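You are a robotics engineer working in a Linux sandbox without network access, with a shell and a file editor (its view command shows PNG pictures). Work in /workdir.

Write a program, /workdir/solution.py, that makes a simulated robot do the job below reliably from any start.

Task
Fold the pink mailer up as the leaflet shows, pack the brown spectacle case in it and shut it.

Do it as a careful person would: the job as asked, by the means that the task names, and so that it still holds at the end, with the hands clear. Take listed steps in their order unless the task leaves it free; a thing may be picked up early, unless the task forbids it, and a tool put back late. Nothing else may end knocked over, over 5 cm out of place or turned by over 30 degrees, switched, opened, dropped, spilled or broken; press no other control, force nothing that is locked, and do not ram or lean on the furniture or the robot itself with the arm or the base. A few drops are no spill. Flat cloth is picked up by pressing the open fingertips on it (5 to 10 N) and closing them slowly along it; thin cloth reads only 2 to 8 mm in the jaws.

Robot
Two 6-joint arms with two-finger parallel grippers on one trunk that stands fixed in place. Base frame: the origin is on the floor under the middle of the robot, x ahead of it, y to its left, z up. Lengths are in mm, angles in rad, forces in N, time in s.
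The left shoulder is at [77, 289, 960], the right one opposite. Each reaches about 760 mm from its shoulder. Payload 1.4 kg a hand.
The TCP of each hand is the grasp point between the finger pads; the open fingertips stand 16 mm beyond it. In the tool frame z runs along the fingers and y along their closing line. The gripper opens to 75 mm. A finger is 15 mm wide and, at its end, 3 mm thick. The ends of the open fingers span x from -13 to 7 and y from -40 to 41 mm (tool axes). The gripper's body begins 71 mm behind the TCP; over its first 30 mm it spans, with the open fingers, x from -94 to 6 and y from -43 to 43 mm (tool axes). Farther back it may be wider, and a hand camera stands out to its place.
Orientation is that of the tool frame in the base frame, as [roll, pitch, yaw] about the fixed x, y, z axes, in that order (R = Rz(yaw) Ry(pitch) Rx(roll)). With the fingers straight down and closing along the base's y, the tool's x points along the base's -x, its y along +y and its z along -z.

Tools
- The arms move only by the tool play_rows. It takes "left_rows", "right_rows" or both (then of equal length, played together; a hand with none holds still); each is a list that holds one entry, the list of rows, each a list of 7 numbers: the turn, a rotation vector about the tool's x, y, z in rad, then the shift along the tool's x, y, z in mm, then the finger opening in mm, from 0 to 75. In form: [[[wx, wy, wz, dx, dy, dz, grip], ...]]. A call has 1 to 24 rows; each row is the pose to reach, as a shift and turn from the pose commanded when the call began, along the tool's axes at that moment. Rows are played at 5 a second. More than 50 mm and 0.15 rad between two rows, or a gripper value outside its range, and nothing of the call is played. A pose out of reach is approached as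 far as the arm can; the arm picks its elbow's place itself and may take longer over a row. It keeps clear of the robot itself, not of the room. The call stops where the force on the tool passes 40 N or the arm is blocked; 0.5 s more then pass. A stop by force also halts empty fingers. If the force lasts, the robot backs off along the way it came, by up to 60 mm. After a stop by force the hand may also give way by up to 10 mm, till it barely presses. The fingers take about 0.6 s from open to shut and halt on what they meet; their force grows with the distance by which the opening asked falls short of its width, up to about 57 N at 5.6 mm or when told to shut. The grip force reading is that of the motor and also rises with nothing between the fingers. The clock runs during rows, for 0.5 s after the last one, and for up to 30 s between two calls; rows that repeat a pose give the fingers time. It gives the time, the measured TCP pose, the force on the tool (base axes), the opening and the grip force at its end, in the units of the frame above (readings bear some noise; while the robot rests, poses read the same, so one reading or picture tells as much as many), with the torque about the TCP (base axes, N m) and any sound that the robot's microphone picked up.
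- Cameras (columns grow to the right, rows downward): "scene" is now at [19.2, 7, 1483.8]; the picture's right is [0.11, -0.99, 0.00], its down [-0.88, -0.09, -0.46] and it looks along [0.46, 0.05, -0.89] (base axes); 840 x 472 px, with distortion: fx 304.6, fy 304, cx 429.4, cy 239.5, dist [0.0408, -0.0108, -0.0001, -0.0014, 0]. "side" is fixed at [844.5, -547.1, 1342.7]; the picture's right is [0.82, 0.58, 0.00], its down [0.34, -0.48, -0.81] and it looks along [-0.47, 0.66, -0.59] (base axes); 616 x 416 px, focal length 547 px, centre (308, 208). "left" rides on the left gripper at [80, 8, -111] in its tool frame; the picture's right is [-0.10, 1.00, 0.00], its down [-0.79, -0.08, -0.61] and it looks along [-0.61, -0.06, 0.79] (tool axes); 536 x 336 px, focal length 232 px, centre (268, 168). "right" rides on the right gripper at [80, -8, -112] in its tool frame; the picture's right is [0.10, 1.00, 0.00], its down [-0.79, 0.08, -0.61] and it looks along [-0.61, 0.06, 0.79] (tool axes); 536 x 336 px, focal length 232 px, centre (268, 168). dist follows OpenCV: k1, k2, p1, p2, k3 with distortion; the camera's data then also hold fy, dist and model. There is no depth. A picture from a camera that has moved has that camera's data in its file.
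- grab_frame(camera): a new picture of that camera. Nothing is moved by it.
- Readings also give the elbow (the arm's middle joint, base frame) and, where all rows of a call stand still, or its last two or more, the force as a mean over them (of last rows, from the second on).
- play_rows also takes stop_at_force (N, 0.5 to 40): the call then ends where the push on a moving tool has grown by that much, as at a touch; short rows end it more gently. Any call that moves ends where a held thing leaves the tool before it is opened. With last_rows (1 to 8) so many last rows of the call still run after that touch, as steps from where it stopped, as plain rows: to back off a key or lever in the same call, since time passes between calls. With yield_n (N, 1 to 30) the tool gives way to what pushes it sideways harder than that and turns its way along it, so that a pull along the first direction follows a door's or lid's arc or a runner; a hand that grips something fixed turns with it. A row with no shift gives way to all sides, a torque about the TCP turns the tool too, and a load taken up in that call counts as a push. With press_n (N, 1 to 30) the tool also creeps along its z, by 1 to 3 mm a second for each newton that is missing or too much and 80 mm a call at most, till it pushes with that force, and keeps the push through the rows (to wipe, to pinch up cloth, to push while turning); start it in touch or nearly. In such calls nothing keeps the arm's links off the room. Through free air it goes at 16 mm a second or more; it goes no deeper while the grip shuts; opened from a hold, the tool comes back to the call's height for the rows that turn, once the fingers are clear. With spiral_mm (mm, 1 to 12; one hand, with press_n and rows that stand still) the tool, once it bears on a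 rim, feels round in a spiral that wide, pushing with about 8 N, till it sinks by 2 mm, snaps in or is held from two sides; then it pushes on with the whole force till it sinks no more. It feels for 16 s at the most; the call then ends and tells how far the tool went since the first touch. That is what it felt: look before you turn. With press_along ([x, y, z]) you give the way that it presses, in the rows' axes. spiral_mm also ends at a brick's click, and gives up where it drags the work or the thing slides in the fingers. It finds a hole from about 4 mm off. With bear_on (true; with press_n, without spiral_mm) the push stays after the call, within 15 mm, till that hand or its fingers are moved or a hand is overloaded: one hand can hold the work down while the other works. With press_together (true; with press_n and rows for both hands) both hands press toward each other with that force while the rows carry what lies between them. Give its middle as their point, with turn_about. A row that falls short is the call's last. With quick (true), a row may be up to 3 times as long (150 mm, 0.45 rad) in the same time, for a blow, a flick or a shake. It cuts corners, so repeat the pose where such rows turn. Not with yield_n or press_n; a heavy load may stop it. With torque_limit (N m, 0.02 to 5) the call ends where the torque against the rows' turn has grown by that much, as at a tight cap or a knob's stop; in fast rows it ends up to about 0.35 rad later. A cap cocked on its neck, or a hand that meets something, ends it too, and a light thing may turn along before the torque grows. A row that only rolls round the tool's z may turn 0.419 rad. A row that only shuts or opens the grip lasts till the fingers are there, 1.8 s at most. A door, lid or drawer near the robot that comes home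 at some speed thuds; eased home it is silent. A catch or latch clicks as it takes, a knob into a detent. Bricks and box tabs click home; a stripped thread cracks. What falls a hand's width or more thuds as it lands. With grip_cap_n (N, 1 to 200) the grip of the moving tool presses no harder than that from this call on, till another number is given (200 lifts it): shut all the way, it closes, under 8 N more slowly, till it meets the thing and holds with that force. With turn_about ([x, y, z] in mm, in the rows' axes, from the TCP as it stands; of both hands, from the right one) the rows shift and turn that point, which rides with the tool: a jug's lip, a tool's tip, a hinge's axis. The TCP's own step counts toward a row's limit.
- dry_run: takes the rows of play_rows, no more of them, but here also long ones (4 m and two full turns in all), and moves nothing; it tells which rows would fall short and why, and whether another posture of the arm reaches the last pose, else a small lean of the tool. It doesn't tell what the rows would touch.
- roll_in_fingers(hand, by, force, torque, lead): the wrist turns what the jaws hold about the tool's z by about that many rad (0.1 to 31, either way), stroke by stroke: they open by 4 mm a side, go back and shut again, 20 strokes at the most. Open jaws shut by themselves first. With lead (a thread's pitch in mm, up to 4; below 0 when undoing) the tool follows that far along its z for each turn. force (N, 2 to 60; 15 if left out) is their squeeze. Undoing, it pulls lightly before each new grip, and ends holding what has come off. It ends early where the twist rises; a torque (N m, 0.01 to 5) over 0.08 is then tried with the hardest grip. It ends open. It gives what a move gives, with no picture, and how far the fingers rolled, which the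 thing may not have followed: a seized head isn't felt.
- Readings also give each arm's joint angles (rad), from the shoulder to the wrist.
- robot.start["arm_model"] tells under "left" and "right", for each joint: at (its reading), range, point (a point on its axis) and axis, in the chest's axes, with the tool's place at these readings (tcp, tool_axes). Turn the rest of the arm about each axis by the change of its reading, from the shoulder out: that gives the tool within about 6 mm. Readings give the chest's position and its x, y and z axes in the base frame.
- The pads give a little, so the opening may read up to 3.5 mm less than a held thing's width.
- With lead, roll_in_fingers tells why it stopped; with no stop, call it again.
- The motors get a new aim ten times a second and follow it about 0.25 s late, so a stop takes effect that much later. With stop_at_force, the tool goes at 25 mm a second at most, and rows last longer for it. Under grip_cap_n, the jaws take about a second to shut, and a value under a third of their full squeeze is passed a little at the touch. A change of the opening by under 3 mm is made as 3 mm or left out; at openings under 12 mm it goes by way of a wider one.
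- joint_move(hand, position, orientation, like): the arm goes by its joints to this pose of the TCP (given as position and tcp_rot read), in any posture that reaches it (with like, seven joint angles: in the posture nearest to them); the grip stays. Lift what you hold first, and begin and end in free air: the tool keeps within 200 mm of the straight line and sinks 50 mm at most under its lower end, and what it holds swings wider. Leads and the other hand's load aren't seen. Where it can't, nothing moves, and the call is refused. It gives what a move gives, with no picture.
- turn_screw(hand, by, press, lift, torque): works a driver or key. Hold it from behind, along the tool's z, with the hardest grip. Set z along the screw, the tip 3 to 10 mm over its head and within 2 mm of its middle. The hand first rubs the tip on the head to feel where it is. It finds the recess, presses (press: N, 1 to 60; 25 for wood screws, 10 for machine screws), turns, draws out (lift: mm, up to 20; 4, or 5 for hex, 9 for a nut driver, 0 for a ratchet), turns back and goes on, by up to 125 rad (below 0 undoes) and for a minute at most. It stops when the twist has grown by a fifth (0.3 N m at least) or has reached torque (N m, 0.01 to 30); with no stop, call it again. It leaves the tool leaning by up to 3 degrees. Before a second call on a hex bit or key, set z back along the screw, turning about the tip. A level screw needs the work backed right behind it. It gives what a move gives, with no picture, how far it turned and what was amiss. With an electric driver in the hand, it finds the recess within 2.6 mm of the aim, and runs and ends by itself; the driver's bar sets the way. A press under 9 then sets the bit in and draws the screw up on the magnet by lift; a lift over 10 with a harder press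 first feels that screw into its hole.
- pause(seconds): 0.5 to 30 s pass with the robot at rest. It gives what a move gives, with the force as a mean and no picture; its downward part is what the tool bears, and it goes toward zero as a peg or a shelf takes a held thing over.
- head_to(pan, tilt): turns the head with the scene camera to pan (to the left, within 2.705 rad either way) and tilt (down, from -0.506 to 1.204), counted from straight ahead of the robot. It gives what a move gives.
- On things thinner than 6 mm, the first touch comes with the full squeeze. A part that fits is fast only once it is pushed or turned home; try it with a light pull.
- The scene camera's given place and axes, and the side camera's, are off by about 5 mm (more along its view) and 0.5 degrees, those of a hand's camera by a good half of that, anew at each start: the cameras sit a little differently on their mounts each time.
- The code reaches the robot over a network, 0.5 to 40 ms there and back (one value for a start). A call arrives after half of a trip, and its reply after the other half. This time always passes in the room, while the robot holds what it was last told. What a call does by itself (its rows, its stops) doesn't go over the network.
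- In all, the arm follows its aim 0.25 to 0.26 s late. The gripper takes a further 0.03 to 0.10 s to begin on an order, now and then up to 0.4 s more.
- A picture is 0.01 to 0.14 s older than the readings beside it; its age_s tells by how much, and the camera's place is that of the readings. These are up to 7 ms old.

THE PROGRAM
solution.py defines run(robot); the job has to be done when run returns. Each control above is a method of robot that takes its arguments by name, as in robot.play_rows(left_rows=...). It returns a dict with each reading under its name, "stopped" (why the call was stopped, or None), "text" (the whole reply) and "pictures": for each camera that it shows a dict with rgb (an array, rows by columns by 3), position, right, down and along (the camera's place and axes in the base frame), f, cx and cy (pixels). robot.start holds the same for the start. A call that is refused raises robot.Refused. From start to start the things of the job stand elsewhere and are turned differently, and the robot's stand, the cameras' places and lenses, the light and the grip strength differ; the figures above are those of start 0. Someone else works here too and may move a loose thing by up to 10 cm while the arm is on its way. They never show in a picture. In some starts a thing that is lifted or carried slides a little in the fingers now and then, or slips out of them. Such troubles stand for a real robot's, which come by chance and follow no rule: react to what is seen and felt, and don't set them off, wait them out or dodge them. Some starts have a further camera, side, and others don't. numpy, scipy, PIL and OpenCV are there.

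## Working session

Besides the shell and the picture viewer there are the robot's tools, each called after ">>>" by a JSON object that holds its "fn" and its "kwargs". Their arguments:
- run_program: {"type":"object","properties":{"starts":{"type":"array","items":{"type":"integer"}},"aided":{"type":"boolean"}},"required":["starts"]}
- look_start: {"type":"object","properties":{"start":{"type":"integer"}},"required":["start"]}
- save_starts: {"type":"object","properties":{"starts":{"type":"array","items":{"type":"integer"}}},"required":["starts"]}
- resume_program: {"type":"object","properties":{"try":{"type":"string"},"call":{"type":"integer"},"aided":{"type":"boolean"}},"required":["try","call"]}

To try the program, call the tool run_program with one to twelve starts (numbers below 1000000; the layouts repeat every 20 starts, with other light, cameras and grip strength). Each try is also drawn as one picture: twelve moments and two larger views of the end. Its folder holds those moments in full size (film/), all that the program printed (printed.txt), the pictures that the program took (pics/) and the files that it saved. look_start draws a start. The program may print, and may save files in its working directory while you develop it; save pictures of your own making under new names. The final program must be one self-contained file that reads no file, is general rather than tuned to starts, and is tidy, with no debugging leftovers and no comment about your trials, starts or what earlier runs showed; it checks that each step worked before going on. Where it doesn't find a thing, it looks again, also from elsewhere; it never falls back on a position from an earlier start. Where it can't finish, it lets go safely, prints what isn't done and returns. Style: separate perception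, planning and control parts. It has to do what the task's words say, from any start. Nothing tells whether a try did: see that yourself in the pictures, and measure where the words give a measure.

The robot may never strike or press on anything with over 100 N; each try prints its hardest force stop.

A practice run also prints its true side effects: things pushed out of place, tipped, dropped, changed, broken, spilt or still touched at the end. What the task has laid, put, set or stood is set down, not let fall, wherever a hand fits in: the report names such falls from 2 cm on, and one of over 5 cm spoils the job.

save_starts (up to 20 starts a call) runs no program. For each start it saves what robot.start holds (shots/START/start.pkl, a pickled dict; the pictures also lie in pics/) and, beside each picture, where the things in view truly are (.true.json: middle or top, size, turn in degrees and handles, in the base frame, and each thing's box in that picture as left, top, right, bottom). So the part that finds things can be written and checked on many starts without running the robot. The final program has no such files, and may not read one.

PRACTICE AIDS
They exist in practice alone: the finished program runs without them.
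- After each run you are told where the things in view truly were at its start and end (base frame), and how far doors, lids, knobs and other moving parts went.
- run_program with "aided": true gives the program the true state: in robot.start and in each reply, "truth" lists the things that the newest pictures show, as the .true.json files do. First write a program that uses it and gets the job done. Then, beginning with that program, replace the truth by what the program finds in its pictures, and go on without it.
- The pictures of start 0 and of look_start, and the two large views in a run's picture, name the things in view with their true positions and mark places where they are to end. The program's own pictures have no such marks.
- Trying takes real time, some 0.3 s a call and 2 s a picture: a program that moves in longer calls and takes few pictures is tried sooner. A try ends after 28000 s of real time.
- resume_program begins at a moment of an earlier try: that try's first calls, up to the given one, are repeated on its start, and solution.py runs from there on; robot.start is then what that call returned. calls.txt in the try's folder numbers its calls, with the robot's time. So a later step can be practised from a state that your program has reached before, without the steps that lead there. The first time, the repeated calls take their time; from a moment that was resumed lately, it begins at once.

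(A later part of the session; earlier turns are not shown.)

```bash
cd /workdir/src; cat p5_control.py p7_job.py
```

```text
# ------------------------------------------------------------------ control


NO_LOAD = np.zeros((2, 3))


class Way:
    """One stage of a hand's path: its pose, its opening, and the force that a point of it exerts.

    drive is the direction in which it has to push harder if that point lags behind.
    """

    def __init__(self, tool, opening=None, point=TIP, force=0, drive=0, torque=0):
        self.tool, self.opening, self.point = tool, opening, point
        self.force, self.drive, self.torque = np.zeros((3, 3)) + np.broadcast_arrays(force, drive, torque, X)[:3]

    def place(self):
        return apply(self.tool, self.point)

    def shifted(self, shift):
        return Way(pose(np.eye(3), shift) @ self.tool, self.opening, self.point)

    def raised(self, height):
        return self.shifted(Z * height)

    def backed(self, length):
        return self.shifted(-self.tool[:3, 2] * length)

    def swivelled(self, angle):
        matrix = turn(Z, angle) @ self.tool[:3, :3]
        return Way(pose(matrix, self.place() - matrix @ self.point), self.opening, self.point)

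    def pushing(self, more, drive=0):
        return Way(self.tool, self.opening, self.point, self.force + more, self.drive + drive, self.torque)


def rows_between(a, b):
    change = difference(a, b)
    return 1 + int(max(np.linalg.norm(change[3:]) / 45, np.linalg.norm(change[:3]) / 8))


def in_step(paths):
    """Both hands' lists as one list of pairs, the shorter one drawn out."""
    length = max(map(len, paths.values()))
    return [{side: path[max((k + 1) * len(path) // length - 1, 0)] for side, path in paths.items()}
            for k in range(length)]


class Hands:
    """Moves both soft arms, making up for their sag, their friction and the loads wanted."""
    FRICTION = np.radians([0.36, 0.72, 0.5, 0.36, 0.48, 0.36])
    FLEX = 0.55
    SAG = np.radians([0, 0.05, -0.12, 0.03, -0.03, 0])

    def __init__(self, robot):
        self.robot, self.reading = robot, robot.start
        self.arms = {side: Arm(robot.start, side) for side in SIDES}
        self.commanded = {side: read_pose(robot.start, side) for side in SIDES}
        self.sense = {side: np.zeros(6) for side in SIDES}
        self.aim = {side: self.joints(side) for side in SIDES}
        self.goal = dict(self.aim)
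        self.load = dict.fromkeys(SIDES, NO_LOAD)
        self.opening = dict.fromkeys(SIDES, OPEN)
        self.astray, self.unsure = set(), set()

    def joints(self, side):
        return self.arms[side].read_joints(self.reading) - BACKLASH * self.sense[side]

    def tool(self, side):
        return self.arms[side].true_pose(self.joints(side))

    def width(self, side):
        return self.reading[f"{side}_grip_width"]

    def trace(self, side, frame, ways, step):
        """The joint angles, load and opening at even steps along straight stages."""
        arm, joints = self.arms[side], self.goal[side]
        last, stages = (arm.true_pose(joints), self.load[side], self.opening[side]), []
        for way in ways:
            tool, force = frame @ way.tool, frame[:3, :3] @ way.force
            load = np.array([force, np.cross(tool[:3, :3] @ way.point, force) + frame[:3, :3] @ way.torque])
            opening = last[2] if way.opening is None else way.opening
            change = difference(last[0], tool)
            count = 1 + int(max(np.linalg.norm(change[3:]) / step, np.linalg.norm(change[:3]) / 7,
                                np.linalg.norm(force - last[1][0]) / 4, abs(opening - last[2]) / 25))
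            for share in np.arange(1, count + 1) / count:
                joints = arm.reach(last[0] @ nudge(change * share), way.point, joints)
                stages.append((joints, last[1] + (load - last[1]) * share,
                               last[2] + (opening - last[2]) * share))
            last = (tool, load, opening)
        return stages

    def follow(self, frame, paths, step=12, grip=None, **options):
        """Each hand named passes through its ways, which are given in the frame."""
        for side in self.astray & set(paths):
            self.set_anew(side)
        paths = {side: self.trace(side, frame, ways, step) for side, ways in paths.items()}
        if grip is not None:
            paths = {side: [(joints, load, grip) for joints, load, _ in stages]
                     for side, stages in paths.items()}
        self.play(paths, **options)

    def drive(self, frame, paths, step=6, most=14):
        """Follows the ways one by one, pushing harder or less hard by how far each hand lags."""
        extra = dict.fromkeys(paths, 0.0)
        for ways in zip(*paths.values()):
            ways = dict(zip(paths, ways))
            self.follow(frame, {side: [way.pushing(way.drive * extra[side])]
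                                for side, way in ways.items()}, step)
            for side, way in ways.items():
                lag = (way.place() - apply(inverse(frame) @ self.tool(side), way.point)) @ way.drive
                extra[side] = np.clip(extra[side] + 0.22 * lag, -way.force @ way.drive, most)
                self.on_step(side, frame, way, extra[side])

    def chase(self, frame, paths, most=20):
        """Follows both hands' ways one by one, aiming beyond them by how far each hand lags.

        The left hand backs the work. Where it gives way along the frame's y, the right one
        follows, and that one also pushes harder as it lags. Returns whether the backing held.
        """
        lead, extra = {side: np.zeros(3) for side in paths}, dict.fromkeys(paths, 0.0)
        for stage, ways in enumerate(zip(*paths.values())):
            ways = dict(zip(paths, ways))
            self.follow(frame, {side: [way.shifted(lead[side]).pushing(way.force + way.drive * extra[side])]
                                for side, way in ways.items()}, 6)
            lags = {side: way.place() + way.force * self.FLEX - apply(inverse(frame) @ self.tool(side), way.point)
                    for side, way in ways.items()}
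            for side, way in ways.items():
                lag = lags[side] - lags["left"] * Y
                lead[side] += 0.6 * lag
                lead[side] *= most / max(np.linalg.norm(lead[side]), most)
                if side == "right" and way.force @ way.drive > 2:
                    extra[side] = np.clip(extra[side] + 0.13 * lag @ way.drive, -3, 6)
                self.on_step(side, frame, way, extra[side])
            if stage > 3 and (ways["left"].force * self.FLEX - lags["left"]) @ Y > 6.5:
                return False
        return True

    def on_step(self, *a): pass

    def grip(self, side, opening, cap=200, rows=3):
        self.play({side: [(self.goal[side], self.load[side], opening)] * rows}, grip_cap_n=cap)

    def dwell(self, seconds):
        """Holds still, so that a bent crease takes more of a set."""
        self.reading = self.robot.pause(seconds=seconds)

    def swing(self, **goals):
        """Each hand named goes by its joints to a (joint angles, opening), in free air."""
        paths = {}
        for side, (joints, opening) in goals.items():
            off = difference(self.commanded[side], read_pose(self.reading, side))
            if side in self.astray | self.unsure or np.linalg.norm(off * [4, 4, 4, 1, 1, 1]) > 18:
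                self.set_anew(side)
            count = 1 + int(np.abs((joints - self.goal[side]) * [2, 2, 2, 1, 1, 1]).max() / 0.12)
            paths[side] = [(self.goal[side] + (joints - self.goal[side]) * (k + 1) / count,
                            NO_LOAD, opening) for k in range(count)]
        self.play(paths)

    def back_off(self):
        """Whatever the arms were last told, the jaws open a little; low hands draw back and rise."""
        self.opening, rows = {side: min(self.width(side) + (40 if self.width(side) > 1 else 0), OPEN) for side in SIDES}, {}
        for side in SIDES:
            tool = read_pose(self.reading, side)
            back, up = np.array([-Z, tool[2, :3]]) * (tool[2, 3] < TABLE_Z + 190)
            shifts = [back * a + up * b for a, b in ((0, 0), (0, 0), (0, 0), (20, 3), (45, 10), (65, 35), (75, 70))]
            rows[f"{side}_rows"] = [[[0, 0, 0, *shift.tolist(), self.opening[side]] for shift in shifts]]
        self.reading = self.robot.play_rows(**rows, grip_cap_n=200)
        self.astray.update(SIDES)

    def set_anew(self, side):
        """After a move that fell short, gives the arm a known aim again, close to where it is."""
        arm, now = self.arms[side], read_pose(self.reading, side)
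        self.astray.discard(side)
        self.unsure.add(side)
        self.commanded[side] = now
        for shift in (Z * 10, unit(arm.points[1] + Z * 300 - now[:3, 3]) * 30):
            tool = pose(np.eye(3), shift) @ now
            try:
                self.reading = self.robot.joint_move(
                    hand=side, position=tool[:3, 3].tolist(), like=self.reading[f"{side}_joint angles"],
                    orientation=Rotation.from_matrix(tool[:3, :3]).as_euler("xyz").tolist())
            except self.robot.Refused:
                continue
            self.commanded[side] = tool
            self.unsure.discard(side)
            break
        self.sense[side], self.load[side] = np.zeros(6), NO_LOAD
        self.aim[side] = self.goal[side] = arm.solve(self.commanded[side], self.joints(side), true=False)[0]

    def aims(self, side, stages):
        """What to ask of the joints so that they come to the stages' angles and loads."""
        arm, result = self.arms[side], []
        for joints, load, opening in stages:
            change = joints - self.goal[side]
            self.sense[side] = np.where(np.abs(change) > 0.001, np.sign(change), self.sense[side])
            lead = arm.jacobian(joints)[1].T @ load.ravel() / 1000 / STIFFNESS
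            aim = np.clip(joints + lead + self.FRICTION * self.sense[side] + self.SAG, *arm.limits)
            count = rows_between(arm.chain(self.aim[side])[0], arm.chain(aim)[0])
            result += [(arm.chain(self.aim[side] + (aim - self.aim[side]) * (k + 1) / count)[0],
                        opening) for k in range(count)]
            self.aim[side], self.goal[side] = aim, joints
            self.load[side], self.opening[side] = load, opening
        return result

    def row(self, side, tool, opening):
        step = difference(self.commanded[side], tool)
        return [*np.radians(step[:3]).tolist(), *step[3:].tolist(), float(opening)]

    def play(self, paths, **options):
        """Plays the stages. It goes on if a flap leaves the jaws or, once, a row falls barely short."""
        queue, spared = in_step({side: self.aims(side, stages) for side, stages in paths.items()}), False
        while queue:
            batch = [step for step in queue[:24] if step.keys() == queue[0].keys()]
            rows = {f"{side}_rows": [[self.row(side, *step[side]) for step in batch]] for side in batch[0]}
            try:
                self.reading = self.robot.play_rows(**rows, **options)
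                self.on_reply()
                stop = self.reading["stopped"]
            except self.robot.Refused as refusal:
                stop = str(refusal)
            if not stop and "out of reach" in self.reading["text"]:
                short = re.search(r"row (\d+): ([^;]*); short by ([\d.]+) mm and ([\d.]+) rad", self.reading["text"])
                if short and not spared and float(short[3]) < 4.5 and float(short[4]) < 0.1:
                    batch, spared = batch[:int(short[1])], True
                    self.unsure.update(batch[0])
                else:
                    stop = short[2] if short else "a hand fell short of its place"
            if not stop:
                self.commanded.update({side: tool for side, (tool, _) in batch[-1].items()})
                queue = queue[len(batch):]
            elif "left the tool" in stop:
                row = re.search(r"row (\d+)", stop)
                queue = queue[int(row[1]) - 1 if row else 0:]
                queue = self.taking_up(queue[0]) + queue[1:]
            else:
                self.astray.update(SIDES)
                raise Trouble(stop)

    def taking_up(self, step):
        """The steps by which both hands regain their aims, which a stop has set to their readings."""
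        paths = {}
        for side in SIDES:
            now, held = read_pose(self.reading, side), self.arms[side].chain(self.aim[side])[0]
            tool, opening = step.get(side, (held, self.opening[side]))
            count = 2 + 2 * rows_between(now, tool)
            paths[side] = [(between(now, tool, (k + 1) / count), opening) for k in range(count)]
            self.commanded[side] = now
        self.unsure.update(SIDES)
        return in_step(paths)

    def on_reply(self): pass


# ------------------------------------------------------------------ hands and eyes together

ROOM = np.eye(4)
OTHER = {"left": "right", "right": "left"}
LOOKOUTS = {"left": 198, "right": -28}


class Bench:
    """The hands and cameras, with what is known about the mailer."""

    def __init__(self, robot):
        self.robot, self.hands = robot, Hands(robot)
        self.arms = self.hands.arms
        self.frame, self.table, self.case, self.elbow_room = None, None, None, 0
        self.angles = dict.fromkeys(NAMES[1:], 0.0)
        self.watching, self.felt, self.entries = set(), set(), {}
        self.scene = camera_pose(robot.start["pictures"]["scene"])
        self.table_colour = dict.fromkeys(["scene", *SIDES])

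    def rest(self, *sides):
        self.watching -= set(sides)
        self.hands.swing(**{side: (rest_joints(self.arms[side]), OPEN) for side in sides})

    def peer(self, side, place):
        """A picture of a place by a hand's camera."""
        arm = self.arms[side]
        joints = lookout_joints(arm, place, bearing(arm.points[1] - place), 360, 190, 38)
        self.hands.swing(**{side: (joints, OPEN)})
        self.watching.add(side)
        return self.view(side)

    def lookout(self, side, aside=0):
        toward = np.clip(wrap(heading(self.frame) + 75), -25, 25) - 75 + LOOKOUTS[side] + aside * SIDES[side]
        near = 150 if is_closed(self.angles, side) else 255
        target = np.clip(apply(self.frame, [0, 25, 50]), [400, -90, 0], [520, 190, np.inf])
        return lookout_joints(self.arms[side], target, toward, 420, near, 44)

    def withdraw(self, aside=0):
        """The hands go to where their cameras overlook the mailer."""
        goals = {side: (self.lookout(side, aside), OPEN) for side in SIDES}
        try:
            self.hands.swing(**goals)
        except Trouble:
            self.hands.back_off()
            self.rest(*SIDES)
            self.hands.swing(**{side: (self.lookout(side, aside + 12), OPEN) for side in SIDES})
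        self.watching = set(SIDES)

    def view(self, camera):
        """A new picture, with the hands masked out."""
        self.shot = self.robot.grab_frame(camera=camera)
        place = (self.scene if camera == "scene"
                 else self.arms[camera].true_camera(self.hands.joints(camera)))
        view = View(self.shot["pictures"][camera], place, self.table_colour[camera])
        self.table_colour[camera] = view.table_colour
        for side in SIDES:
            width = self.hands.width(side)
            for part in (finger_corners(1, width), finger_corners(-1, width), PALM, CAMERA_BODY):
                if side != camera or part is not CAMERA_BODY:
                    view.hide(apply(self.hands.tool(side), part))
        return view

    def sight(self, side, frame, seed):
        """A hand's camera looks at the flat blank from many postures."""
        sightings = []
        for joints in survey_joints(self.arms[side], frame, seed):
            try:
                self.hands.swing(**{side: (joints, OPEN)})
            except Trouble:
                continue
            view = self.view(side)
            guess, _ = find_blank(view, heading(frame) + np.arange(-12, 13, 3))
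            fit = Fit([view], guess, {}, [4, 4, 4, 15, 15, 15], reaches=(24, 16, 8, 4, 2.5))
            if fit.share > 0.65:
                sightings.append(Sighting(self.hands.joints(side), view, fit))
        self.rest(side)
        return sightings

    def overlook(self):
        """With the hands out of the way, the scene camera finds the flat blank."""
        self.rest(*SIDES)
        scene = self.view("scene")
        self.frame = Fit([scene], find_blank(scene)[0], self.angles, [0.01, 0.01, 4, 10, 10, 0.01]).frame
        return scene

    def survey(self):
        """Learns the errors of the arms and cameras from views of the blank, which has to lie still."""
        self.overlook()
        for seed in range(4):
            frame = self.frame
            sightings = {side: self.sight(side, frame, seed) for side in SIDES}
            scene = self.overlook()
            if is_near(self.frame, frame, 2, 5) and min(map(len, sightings.values())) > 4 - seed:
                frame, miss = calibrate(self.arms, sightings, frame)
                print('calibrated', [len(s) for s in sightings.values()], round(miss, 2))
                if miss < 1.6 + 0.5 * seed:
                    scene.slack = np.array([0.5, 0.5, 0.5, 6, 6, 8])
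                    self.scene = scene.camera = Fit([scene], frame, {}, np.full(6, 0.01)).cameras[0]
                    self.frame, self.table = frame, find_table(scene, frame)
                    return
        raise Trouble("the flat mailer can't be made out")

    def look(self):
        """Takes the hands off and finds the mailer anew; again if it has moved far or isn't made out."""
        for aside in (0, 0, 12, 24):
            self.withdraw(aside)
            views = [self.view(camera) for camera in (*SIDES, "scene")]
            for view in views:
                view.slack = np.array([0.2, 0.2, 0.2, 1.5, 1.5, 1.5])
            former, shape = self.frame, self.estimate(views)
            self.frame = shape.frame
            if shape.share > 0.55 - aside / 100 and is_near(shape.frame, former, 15, 35):
                self.angles = shape.angles
                if is_tray(self.angles) and is_open(self.angles):
                    self.case = find_packed_case(views, self.frame)
                return
        raise Trouble("the mailer can't be made out")

    def estimate(self, views):
        return find_mailer(views, self.frame, self.angles)

    def approach(self, frame=None, **ways):
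        """Each hand named goes by its joints to a way in free air."""
        if self.watching - set(ways):
            self.rest(*self.watching - set(ways))
        self.watching, goals = set(), {}
        for side, way in ways.items():
            arm, tool = self.arms[side], (self.frame if frame is None else frame) @ way.tool
            goals[side] = (arm.reach(tool, way.point, arm.home), way.opening)
        self.hands.swing(**goals)

    def move(self, side, ways, **options):
        self.hands.follow(self.frame, {side: ways}, **options)

    def passes(self, side, ways, tolerance, **options):
        """Moves a hand through ways for as long as it gets there; returns whether it came to the end."""
        for way in ways:
            self.move(side, [way], **options)
            rep(self, side, 'reach', way.point, cams=())
            if np.linalg.norm(self.here(side, way.point).place() - way.place()) > tolerance:
                return False
        return True

    def move_both(self, **paths):
        self.hands.follow(self.frame, paths)

    def drive(self, most=14, **paths):
        self.hands.drive(self.frame, paths, most=most)

    def chase(self, **paths):
        return self.hands.chase(self.frame, paths)

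    def hold(self, side, ways):
        self.approach(**{side: ways[0]})
        self.move(side, ways[1:])
        self.entries[side] = ways[:-1]

    def here(self, side, point=TIP):
        """The way that a hand has truly come to."""
        return Way(inverse(self.frame) @ self.hands.tool(side), self.hands.opening[side], point)

    def leave(self, side):
        """The hand stops pushing, lifts a little and goes out by the way that it came."""
        way = self.here(side)
        self.move(side, [way, way.raised(30)])
        self.move(side, [self.entries[side][0].raised(10)])

    def rise(self, height, *sides):
        """The hands stop pushing and go straight up from where they are."""
        here = {side: Way(self.hands.tool(side)) for side in sides}
        self.hands.follow(ROOM, {side: [way, way.raised(height)] for side, way in here.items()})

    def attempt(self, step, *details):
        """Does a step; returns whether it ran to its end, and else frees the hands."""
        try:
            step(self, *details)
            return True
        except Trouble as trouble:
            print(f"{step.__name__}: {trouble}")
            self.hands.back_off()
            self.elbow_room = min(self.elbow_room + 10 * ("robot's body" in str(trouble)), 30)
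            return False
```

```bash
cd /workdir/src; cat p9_main.py dbg.py dbg_run.py
```

```text
class Task:
    """A step with its details, whether it is done, and how often it may be tried."""

    def __init__(self, done, tries, step, *details):
        self.done, self.tries, self.step, self.details = done, tries, step, details
        self.name = " ".join([*step.__name__.split("_"), *(word for word in details if isinstance(word, str))])


class Aid(Task):
    """A task that only prepares the next one, and is passed over when its tries are spent."""


def wall_tasks(bench, work):
    angles = bench.angles
    if angles["back"] < 25:
        slack = 1 if lift_of(angles, "left") < 12 else 1.8
        yield Aid(is_near(bench.frame, work, 6 * slack, 18 * slack), 8, slide_blank, work)
        for side in SIDES:
            yield Task(lift_of(angles, side) > 13, 8, lift_side_flap, side)
    yield Task(angles["front"] > 13, 5, lift_front_wall)
    yield Task(angles["back"] > 30, 4, scoop_back_wall)
    eased = 18 * any(angles[ear] > 50 for ear in EAR_STANCES)
    yield Task(angles["back"] > 62 - eased, 4, raise_back_wall)
    yield Task(angles["front"] > 70 - eased, 4, raise_front_wall)


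def side_tasks(bench, work):
    angles = bench.angles
    yield Aid(is_near(bench.frame, work, 8, 22), 2, shift_tray, work)
    for side in SIDES:
        enough = 50 if lift_of(angles, "right") > 65 else 66
        ears = [ear for ear in (f"{side} back ear", f"{side} front ear") if angles[ear] < enough]
        yield Task(not ears, 4, fold_ears, side, ears)
    for side in ("right", "left"):
        yield Task(lift_of(angles, side) > 65 and f"{side} wall creased" in bench.felt, 4, crease_side_wall, side)
        yield Aid(is_closed(angles, "right") or angles["back"] > 74 and angles["front"] > 82, 3, square_walls)
        yield Task(is_closed(angles, side), 5, close_side_wall, side)


def packing_tasks(bench, packing):
    angles = bench.angles
    yield Task(bench.case is not None, 5, pack_case)
    play = 6 if angles["right wing"] < 25 else 8.5
    yield Aid(abs(bench.case[0, 3] - 2) < play or angles["tuck"] > 20, 2, centre_case)
    yield Aid(is_near(bench.frame, packing, 8, 22), 2, shift_tray, packing)
    yield Task(min(angles["left wing"], angles["right wing"]) > 28, 3, bend_wings)
    for side in SIDES:
        yield Task(angles[f"{side} wing"] > 86, 5, double_wing, side)
    yield Task(angles["tuck"] > 20, 3, bend_tuck)


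def closing_tasks(bench, packing):
    angles = bench.angles
    if angles["lid"] < 68:
        yield Aid(is_near(bench.frame, packing, 10, 30), 2, carry_tray, packing)
        yield Aid(angles["lid"] > 33.5, 2, crease_lid)
        yield Task(angles["lid"] > 25, 2, crease_lid)
        yield Task(angles["tuck"] > 50, 4, fold_tuck)
        yield Task(False, 6, shut_lid)
    yield Task(angles["lid"] > 87 and "lid pressed" in bench.felt, 3, press_lid)


def agenda(bench):
    """The tasks in the leaflet's order, as the mailer now stands."""
    work, packing = (place(bench.table, bench.elbow_room) for place in (work_frame, packing_frame))
    if not is_tray(bench.angles):
        yield from wall_tasks(bench, work)
        yield from side_tasks(bench, work)
    if is_open(bench.angles):
        yield from packing_tasks(bench, packing)
    yield from closing_tasks(bench, packing)


def work_through(bench):
    """Does the first task that isn't done and looks at what came of it, till none is left."""
    tries, aids = Counter(), Counter()
    while True:
        due = (task for task in agenda(bench) if not task.done)
        task = next((task for task in due if not isinstance(task, Aid) or aids[task.name] < task.tries), None)
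        if task is None:
            return
        if isinstance(task, Aid):
            aids[task.name] += 1
        else:
            tries[task.name] += 1
            aids.clear()
        if tries[task.name] > task.tries:
            raise Trouble(f"the step '{task.name}' doesn't succeed")
        print('>>', task.name, tries[task.name] + aids[task.name])
        bench.attempt(task.step, *task.details)
        bench.look()


def do_job(bench):
    bench.survey()
    park_case(bench, apply(work_frame(bench.table), PARKING))
    bench.overlook()
    bench.look()
    work_through(bench)
    bench.rest(*SIDES)


def run(robot):
    bench = Bench(robot)
    try:
        do_job(bench)
        print("The case is packed and the mailer is shut.")
    except (Trouble, robot.Refused) as trouble:
        bench.hands.back_off()
        print(f"The job isn't done: {trouble}.")

import pickle, time, traceback
np.set_printoptions(suppress=True, linewidth=200)
LOG = []
TRUE_NAMES = {'front wall': 'front', 'back wall': 'back', 'lid': 'lid', 'tuck flap': 'tuck'}
for _s in SIDES:
    TRUE_NAMES.update({f'{_s} outer wall': f'{_s} outer', f'{_s} wall top': f'{_s} top', f'{_s} inner wall': f'{_s} inner', f'{_s} front ear': f'{_s} front ear', f'{_s} back ear': f'{_s} back ear', f'{_s} lid wing': f'{_s} wing'})
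def true_frame(truth):
    m = [t for t in truth or [] if t['name'] == 'pink mailer']
    return on_table(*m[0]['centre'][:2], m[0]['yaw']) if m else None
MID = {n: np.r_[(np.min(p[3], 0) + np.max(p[3], 0)) / 2, 0] for n, p in PANELS.items()}
def true_angles(truth):
    seen = {TRUE_NAMES[t['name'][12:]]: t for t in truth or [] if t['name'][12:] in TRUE_NAMES and 'now' in t}
    A = {k: t['now'] for k, t in seen.items()}; F = true_frame(truth)
    stale = [n for n in NAMES[1:] if n not in A and any(carries(n, k) for k in seen)]
    if stale and F is not None:
        old = TRUTH.get('A', {})
        def res(x):
            P = panel_poses({**A, **dict(zip(stale, x))})
            return np.r_[np.concatenate([apply(F @ P[NAMES.index(k)], MID[k]) - t['centre'] for k, t in seen.items()]), .02 * (x - [old.get(n, 0) for n in stale])]
        A.update(zip(stale, least_squares(res, [old.get(n, 0) + .1 for n in stale]).x))
    return A
def slim(r): return {k: v for k, v in r.items() if k not in ('pictures', 'text', 'truth')}
def dump(robot): pickle.dump(dict(log=LOG, start=robot.start), open('log.pkl', 'wb'))
TRUTH = {}
SHORT = {n: ''.join(w[0] for w in n.split()).upper() if ' ' in n else n for n in NAMES}
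def rep(b, side, label, point=TIP, cams=('side',)):
    h = b.hands; cams = cams if TRUTH.get('pics') else ()
    for c in cams:
        r = b.robot.grab_frame(camera=c if TRUTH.get('side', 1) else 'scene'); TRUTH['F'] = true_frame(r['truth']) if true_frame(r['truth']) is not None else TRUTH.get('F')
        TRUTH.setdefault('A', {}).update(true_angles(r['truth']))
    if not cams:
        t = h.reading.get('truth'); TRUTH.setdefault('A', {}).update(true_angles(t))
        if true_frame(t) is not None: TRUTH['F'] = true_frame(t)
    G = inverse(b.frame); T = G @ h.tool(side); want = G @ h.arms[side].true_pose(h.goal[side]); d = difference(b.frame, TRUTH['off'] @ TRUTH['F'])
    was = TRUTH.get('was', {}); TRUTH['was'] = dict(TRUTH['A'])
    print(f"{label:8s}{side[0]} tip", apply(T, point).round(0), 'err', (apply(T, point) - apply(want, point)).round(0), 'rot', round(np.linalg.norm(difference(want, T)[:3])), 'f', (G[:3, :3] @ h.reading[side + '_contact_force']).round(0),
          f"w{h.width(side):.0f}/{h.reading[side + '_grasp_force']:.0f}N", 'box', d[2:5].round(0), ' '.join(f'{SHORT[k]}={v:.0f}' for k, v in TRUTH['A'].items() if abs(v - was.get(k, 0)) > 1.5))
def zs(b):
    t = b.robot.grab_frame(camera='scene')['truth']
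    print('    z', {SHORT[TRUE_NAMES[x['name'][12:]]]: apply(inverse(b.frame), apply(TRUTH['off'], x['centre'])).round(0).tolist() for x in t if x['name'][12:] in ('front wall', 'right front ear', 'left front ear', 'lid')})
def state(b, name='state', quiet=False):
    h = b.hands
    d = dict(clock=h.reading['clock'], frame=b.frame, angles=b.angles, table_colour=b.table_colour, errors={s: a.errors for s, a in h.arms.items()}, mounts={s: a.mount for s, a in h.arms.items()}, arms={s: vars(a) for s, a in h.arms.items()},
             hands={k: getattr(h, k) for k in 'commanded sense aim goal load opening'.split()}, truth={k: v for k, v in TRUTH.items() if k not in ('bench', 'watch', 'verbose', 'pics')}, extra={k: v for k, v in vars(b).items() if k not in ('robot', 'hands', 'shot', 'views', 'arms', 'entries')})
    pickle.dump(d, open(name + '.pkl', 'wb')); quiet or print('STATE', name, 'clock', h.reading['clock'])
class Counted:
    def __init__(s, robot): s._r = robot
    def __getattr__(s, k):
        a = getattr(s._r, k)
        if k in ('start', 'Refused'): return a
        def f(*x, **y):
            TRUTH['calls'] = TRUTH.get('calls', 0) + 1
            return a(*x, **y)
        return f
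def restore(robot, path, call=None, cls=None):
    robot = Counted(robot)
    d = pickle.load(open(path, 'rb')); cls = cls or Aided; b = cls.__new__(cls); h = Hands.__new__(Hands)
    ref = Hands(type('R', (), dict(start=pickle.load(open('/workdir/shots/0/start.pkl', 'rb'))))); vars(h).update(vars(ref))
    h.robot, h.reading = robot, robot.start; vars(h).update(d['hands'])
    for s in SIDES: vars(h.arms[s]).update(d['arms'][s])
    b.entries = {}; b.felt = {s + ' wall creased' for s in SIDES if bend_of(d['truth']['A'], s) > 40}; b.case = None; b.elbow_room = 0; vars(b).update(d['extra']); b.robot, b.hands, b.arms = robot, h, h.arms; TRUTH.update(d['truth']); TRUTH['calls'] = call or TRUTH['calls']
    TRUTH['bench'] = lambda: b
    assert abs(d.get('clock', robot.start['clock']) - robot.start['clock']) < .6, 'wrong call'
    return b
def resume(robot, runs='1*'):
    import glob
    for f in sorted(glob.glob(f'/workdir/runs/{runs}/out.txt'), reverse=True):
        for n, t in re.findall(r'LOOK(\d+) call \d+ t(\d+)', open(f).read()):
            p = f[:-7] + f's{int(n):02d}.pkl'
            if abs(int(t) - robot.start['clock']) < 1.1 and glob.glob(p):
                d = pickle.load(open(p, 'rb'))
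                if abs(d['clock'] - robot.start['clock']) < .3 and all(np.linalg.norm(d['hands']['commanded'][s][:3, 3] - robot.start[s + '_position']) < 25 for s in SIDES):
                    print('resumed', p); return restore(robot, p)
def fmt(A): return ' '.join(f'{SHORT[k]}={v:.0f}' for k, v in A.items() if abs(v) > 1.5)
class Aided(Bench):
    """frame by vision, angles by truth; logs each look"""
    def __init__(self, robot): Bench.__init__(self, Counted(robot)); TRUTH['side'] = 'side' in robot.start['pictures']
    def view(self, camera):
        v = Bench.view(self, camera); t = self.shot.get('truth')
        TRUTH.setdefault('A', {}).update(true_angles(t)); TRUTH['T'] = t
        if true_frame(t) is not None: TRUTH['F'] = true_frame(t)
        for c in t or []:
            if c['name'] == 'brown spectacle case': TRUTH['C'] = c
        return v
    def survey(self):
        Bench.survey(self); TRUTH['off'] = self.frame @ inverse(TRUTH['F'])
    def estimate(self, views):
        t = time.process_time(); S = Bench.estimate(self, views); t = time.process_time() - t
        ref = TRUTH['off'] @ TRUTH['F']; A = {**self.angles, **TRUTH['A']}
        n = TRUTH['n'] = TRUTH.get('n', 0) + 1
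        pickle.dump(dict(views=[(v.picture, v.camera, v.table_colour, v.free) for v in views], before=(self.frame, self.angles), frame=ref, angles=A, truth=TRUTH['T'], off=TRUTH['off']), open(f'look{n:02d}.pkl', 'wb'))
        red = lambda a: {**{k: v for k, v in a.items() if 'top' not in k}, **{s + ' inner': lift_of(a, s) for s in SIDES}}
        err = ' '.join(f'{SHORT[k]}{v - red(A)[k]:+.0f}' for k, v in red(S.angles).items() if abs(v - red(A)[k]) > (3.5 if k in ('back', 'lid', 'front') else 6))
        print(f"LOOK{n} call {TRUTH.get('calls')} t{self.hands.reading['clock']:.0f} at {S.frame[0,3]:.0f},{S.frame[1,3]:.0f},{heading(S.frame):.0f} moved", difference(self.frame, S.frame)[2:5].round(0), 'vs', difference(ref, S.frame)[2:5].round(0), f'{S.share:.2f}', fmt(A), f'cpu{t:.0f}', 'ERR', err)
        return S
    def look(self):
        Bench.look(self); state(self, f"s{TRUTH['n']:02d}", quiet=True)
        c = apply(inverse(TRUTH['F']), TRUTH['C']['centre'])
        if is_tray(self.angles) and self.angles['lid'] < 25 and (self.case is not None or abs(c[0]) < 150):
            print('packed', c.round(), round(wrap(2 * (TRUTH['C']['yaw'] - heading(TRUTH['F']))) / 2), 'seen', self.case is not None and np.r_[self.case[:2, 3], heading(self.case)].round())
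def _on_step(h, side, frame, way, extra):
    if not way.drive.any() or 'off' not in TRUTH: return
    t = h.reading.get('truth'); A = TRUTH.setdefault('A', {}); old = dict(A); A.update(true_angles(t))
    if true_frame(t) is not None: TRUTH['F'] = true_frame(t)
    p = apply(inverse(frame) @ h.tool(side), way.point)
    print(f"  .{side[0]}", apply(inverse(TRUTH['off'] @ TRUTH['F']) @ frame, p).round(0), 'err', (p - way.place()).round(0), f'F{np.linalg.norm(way.force):.0f}{extra:+.0f}', 'box', difference(frame, TRUTH['off'] @ TRUTH['F'])[2:5].round(0), ' '.join(f'{SHORT[k]}={v:.0f}' for k, v in A.items() if abs(v - old.get(k, 0)) > .7))
Hands.on_step = _on_step

def _on_reply(h):
    extra = [l for l in h.reading['text'].split('\n') if not l.startswith(('clock', 'left_', 'right_', 'chest', 'head', 'left joints', 'right joints', 'stops so far'))]
    if extra: print('  !!', f"t{h.reading['clock']:.0f}", extra)
    F = true_frame(h.reading.get('truth'))
    if F is not None:
        d = difference(TRUTH.get('last', F), F)
        if np.linalg.norm(d[2:5] * [2, 1, 1]) > 5:
            fr = [f for f in traceback.extract_stack() if f.name not in ('<module>', 'run', 'main', 'do_job', 'work_through', 'attempt', '_on_reply', 'play') and f.filename == 'solution.py']
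            print('  ~~ box', d[2:5].round().astype(int).tolist(), 'call', TRUTH['calls'], fr[0].name, '|', fr[0].line[:70])
        if np.linalg.norm(d[2:5] * [2, 1, 1]) > 5 or 'last' not in TRUTH: TRUTH['last'] = F
    for s in TRUTH.get('watch', ()): rep(TRUTH['bench'](), s, str(TRUTH['calls']), cams=())
    if TRUTH.get('both'):
        print('     ', TRUTH['calls'], *[f"{s[0]} {difference(h.arms[s].chain(h.aim[s])[0], read_pose(h.reading, s)).round()} q{np.degrees(h.joints(s)).round()}" for s in SIDES], [l for l in h.reading['text'].split('\n') if ' joints' in l or 'stops' in l])
Hands.on_reply = _on_reply

import builtins
def print(*a, **k):
    text = ' '.join(map(str, a))
    text = re.sub(r'\[[-\d. ]+\]', lambda m: '[' + ' '.join(str(int(float(x))) if float(x) == int(float(x)) else x for x in m[0][1:-1].split()) + ']', text)
    with open('out.txt', 'a') as f: builtins.print(text, file=f)
def run(robot):
    try: main(robot)
    except Trouble as e: print('TROUBLE', e)
    except Exception: print('TROUBLE', traceback.format_exc()[-700:].replace('\n', ' '))
```

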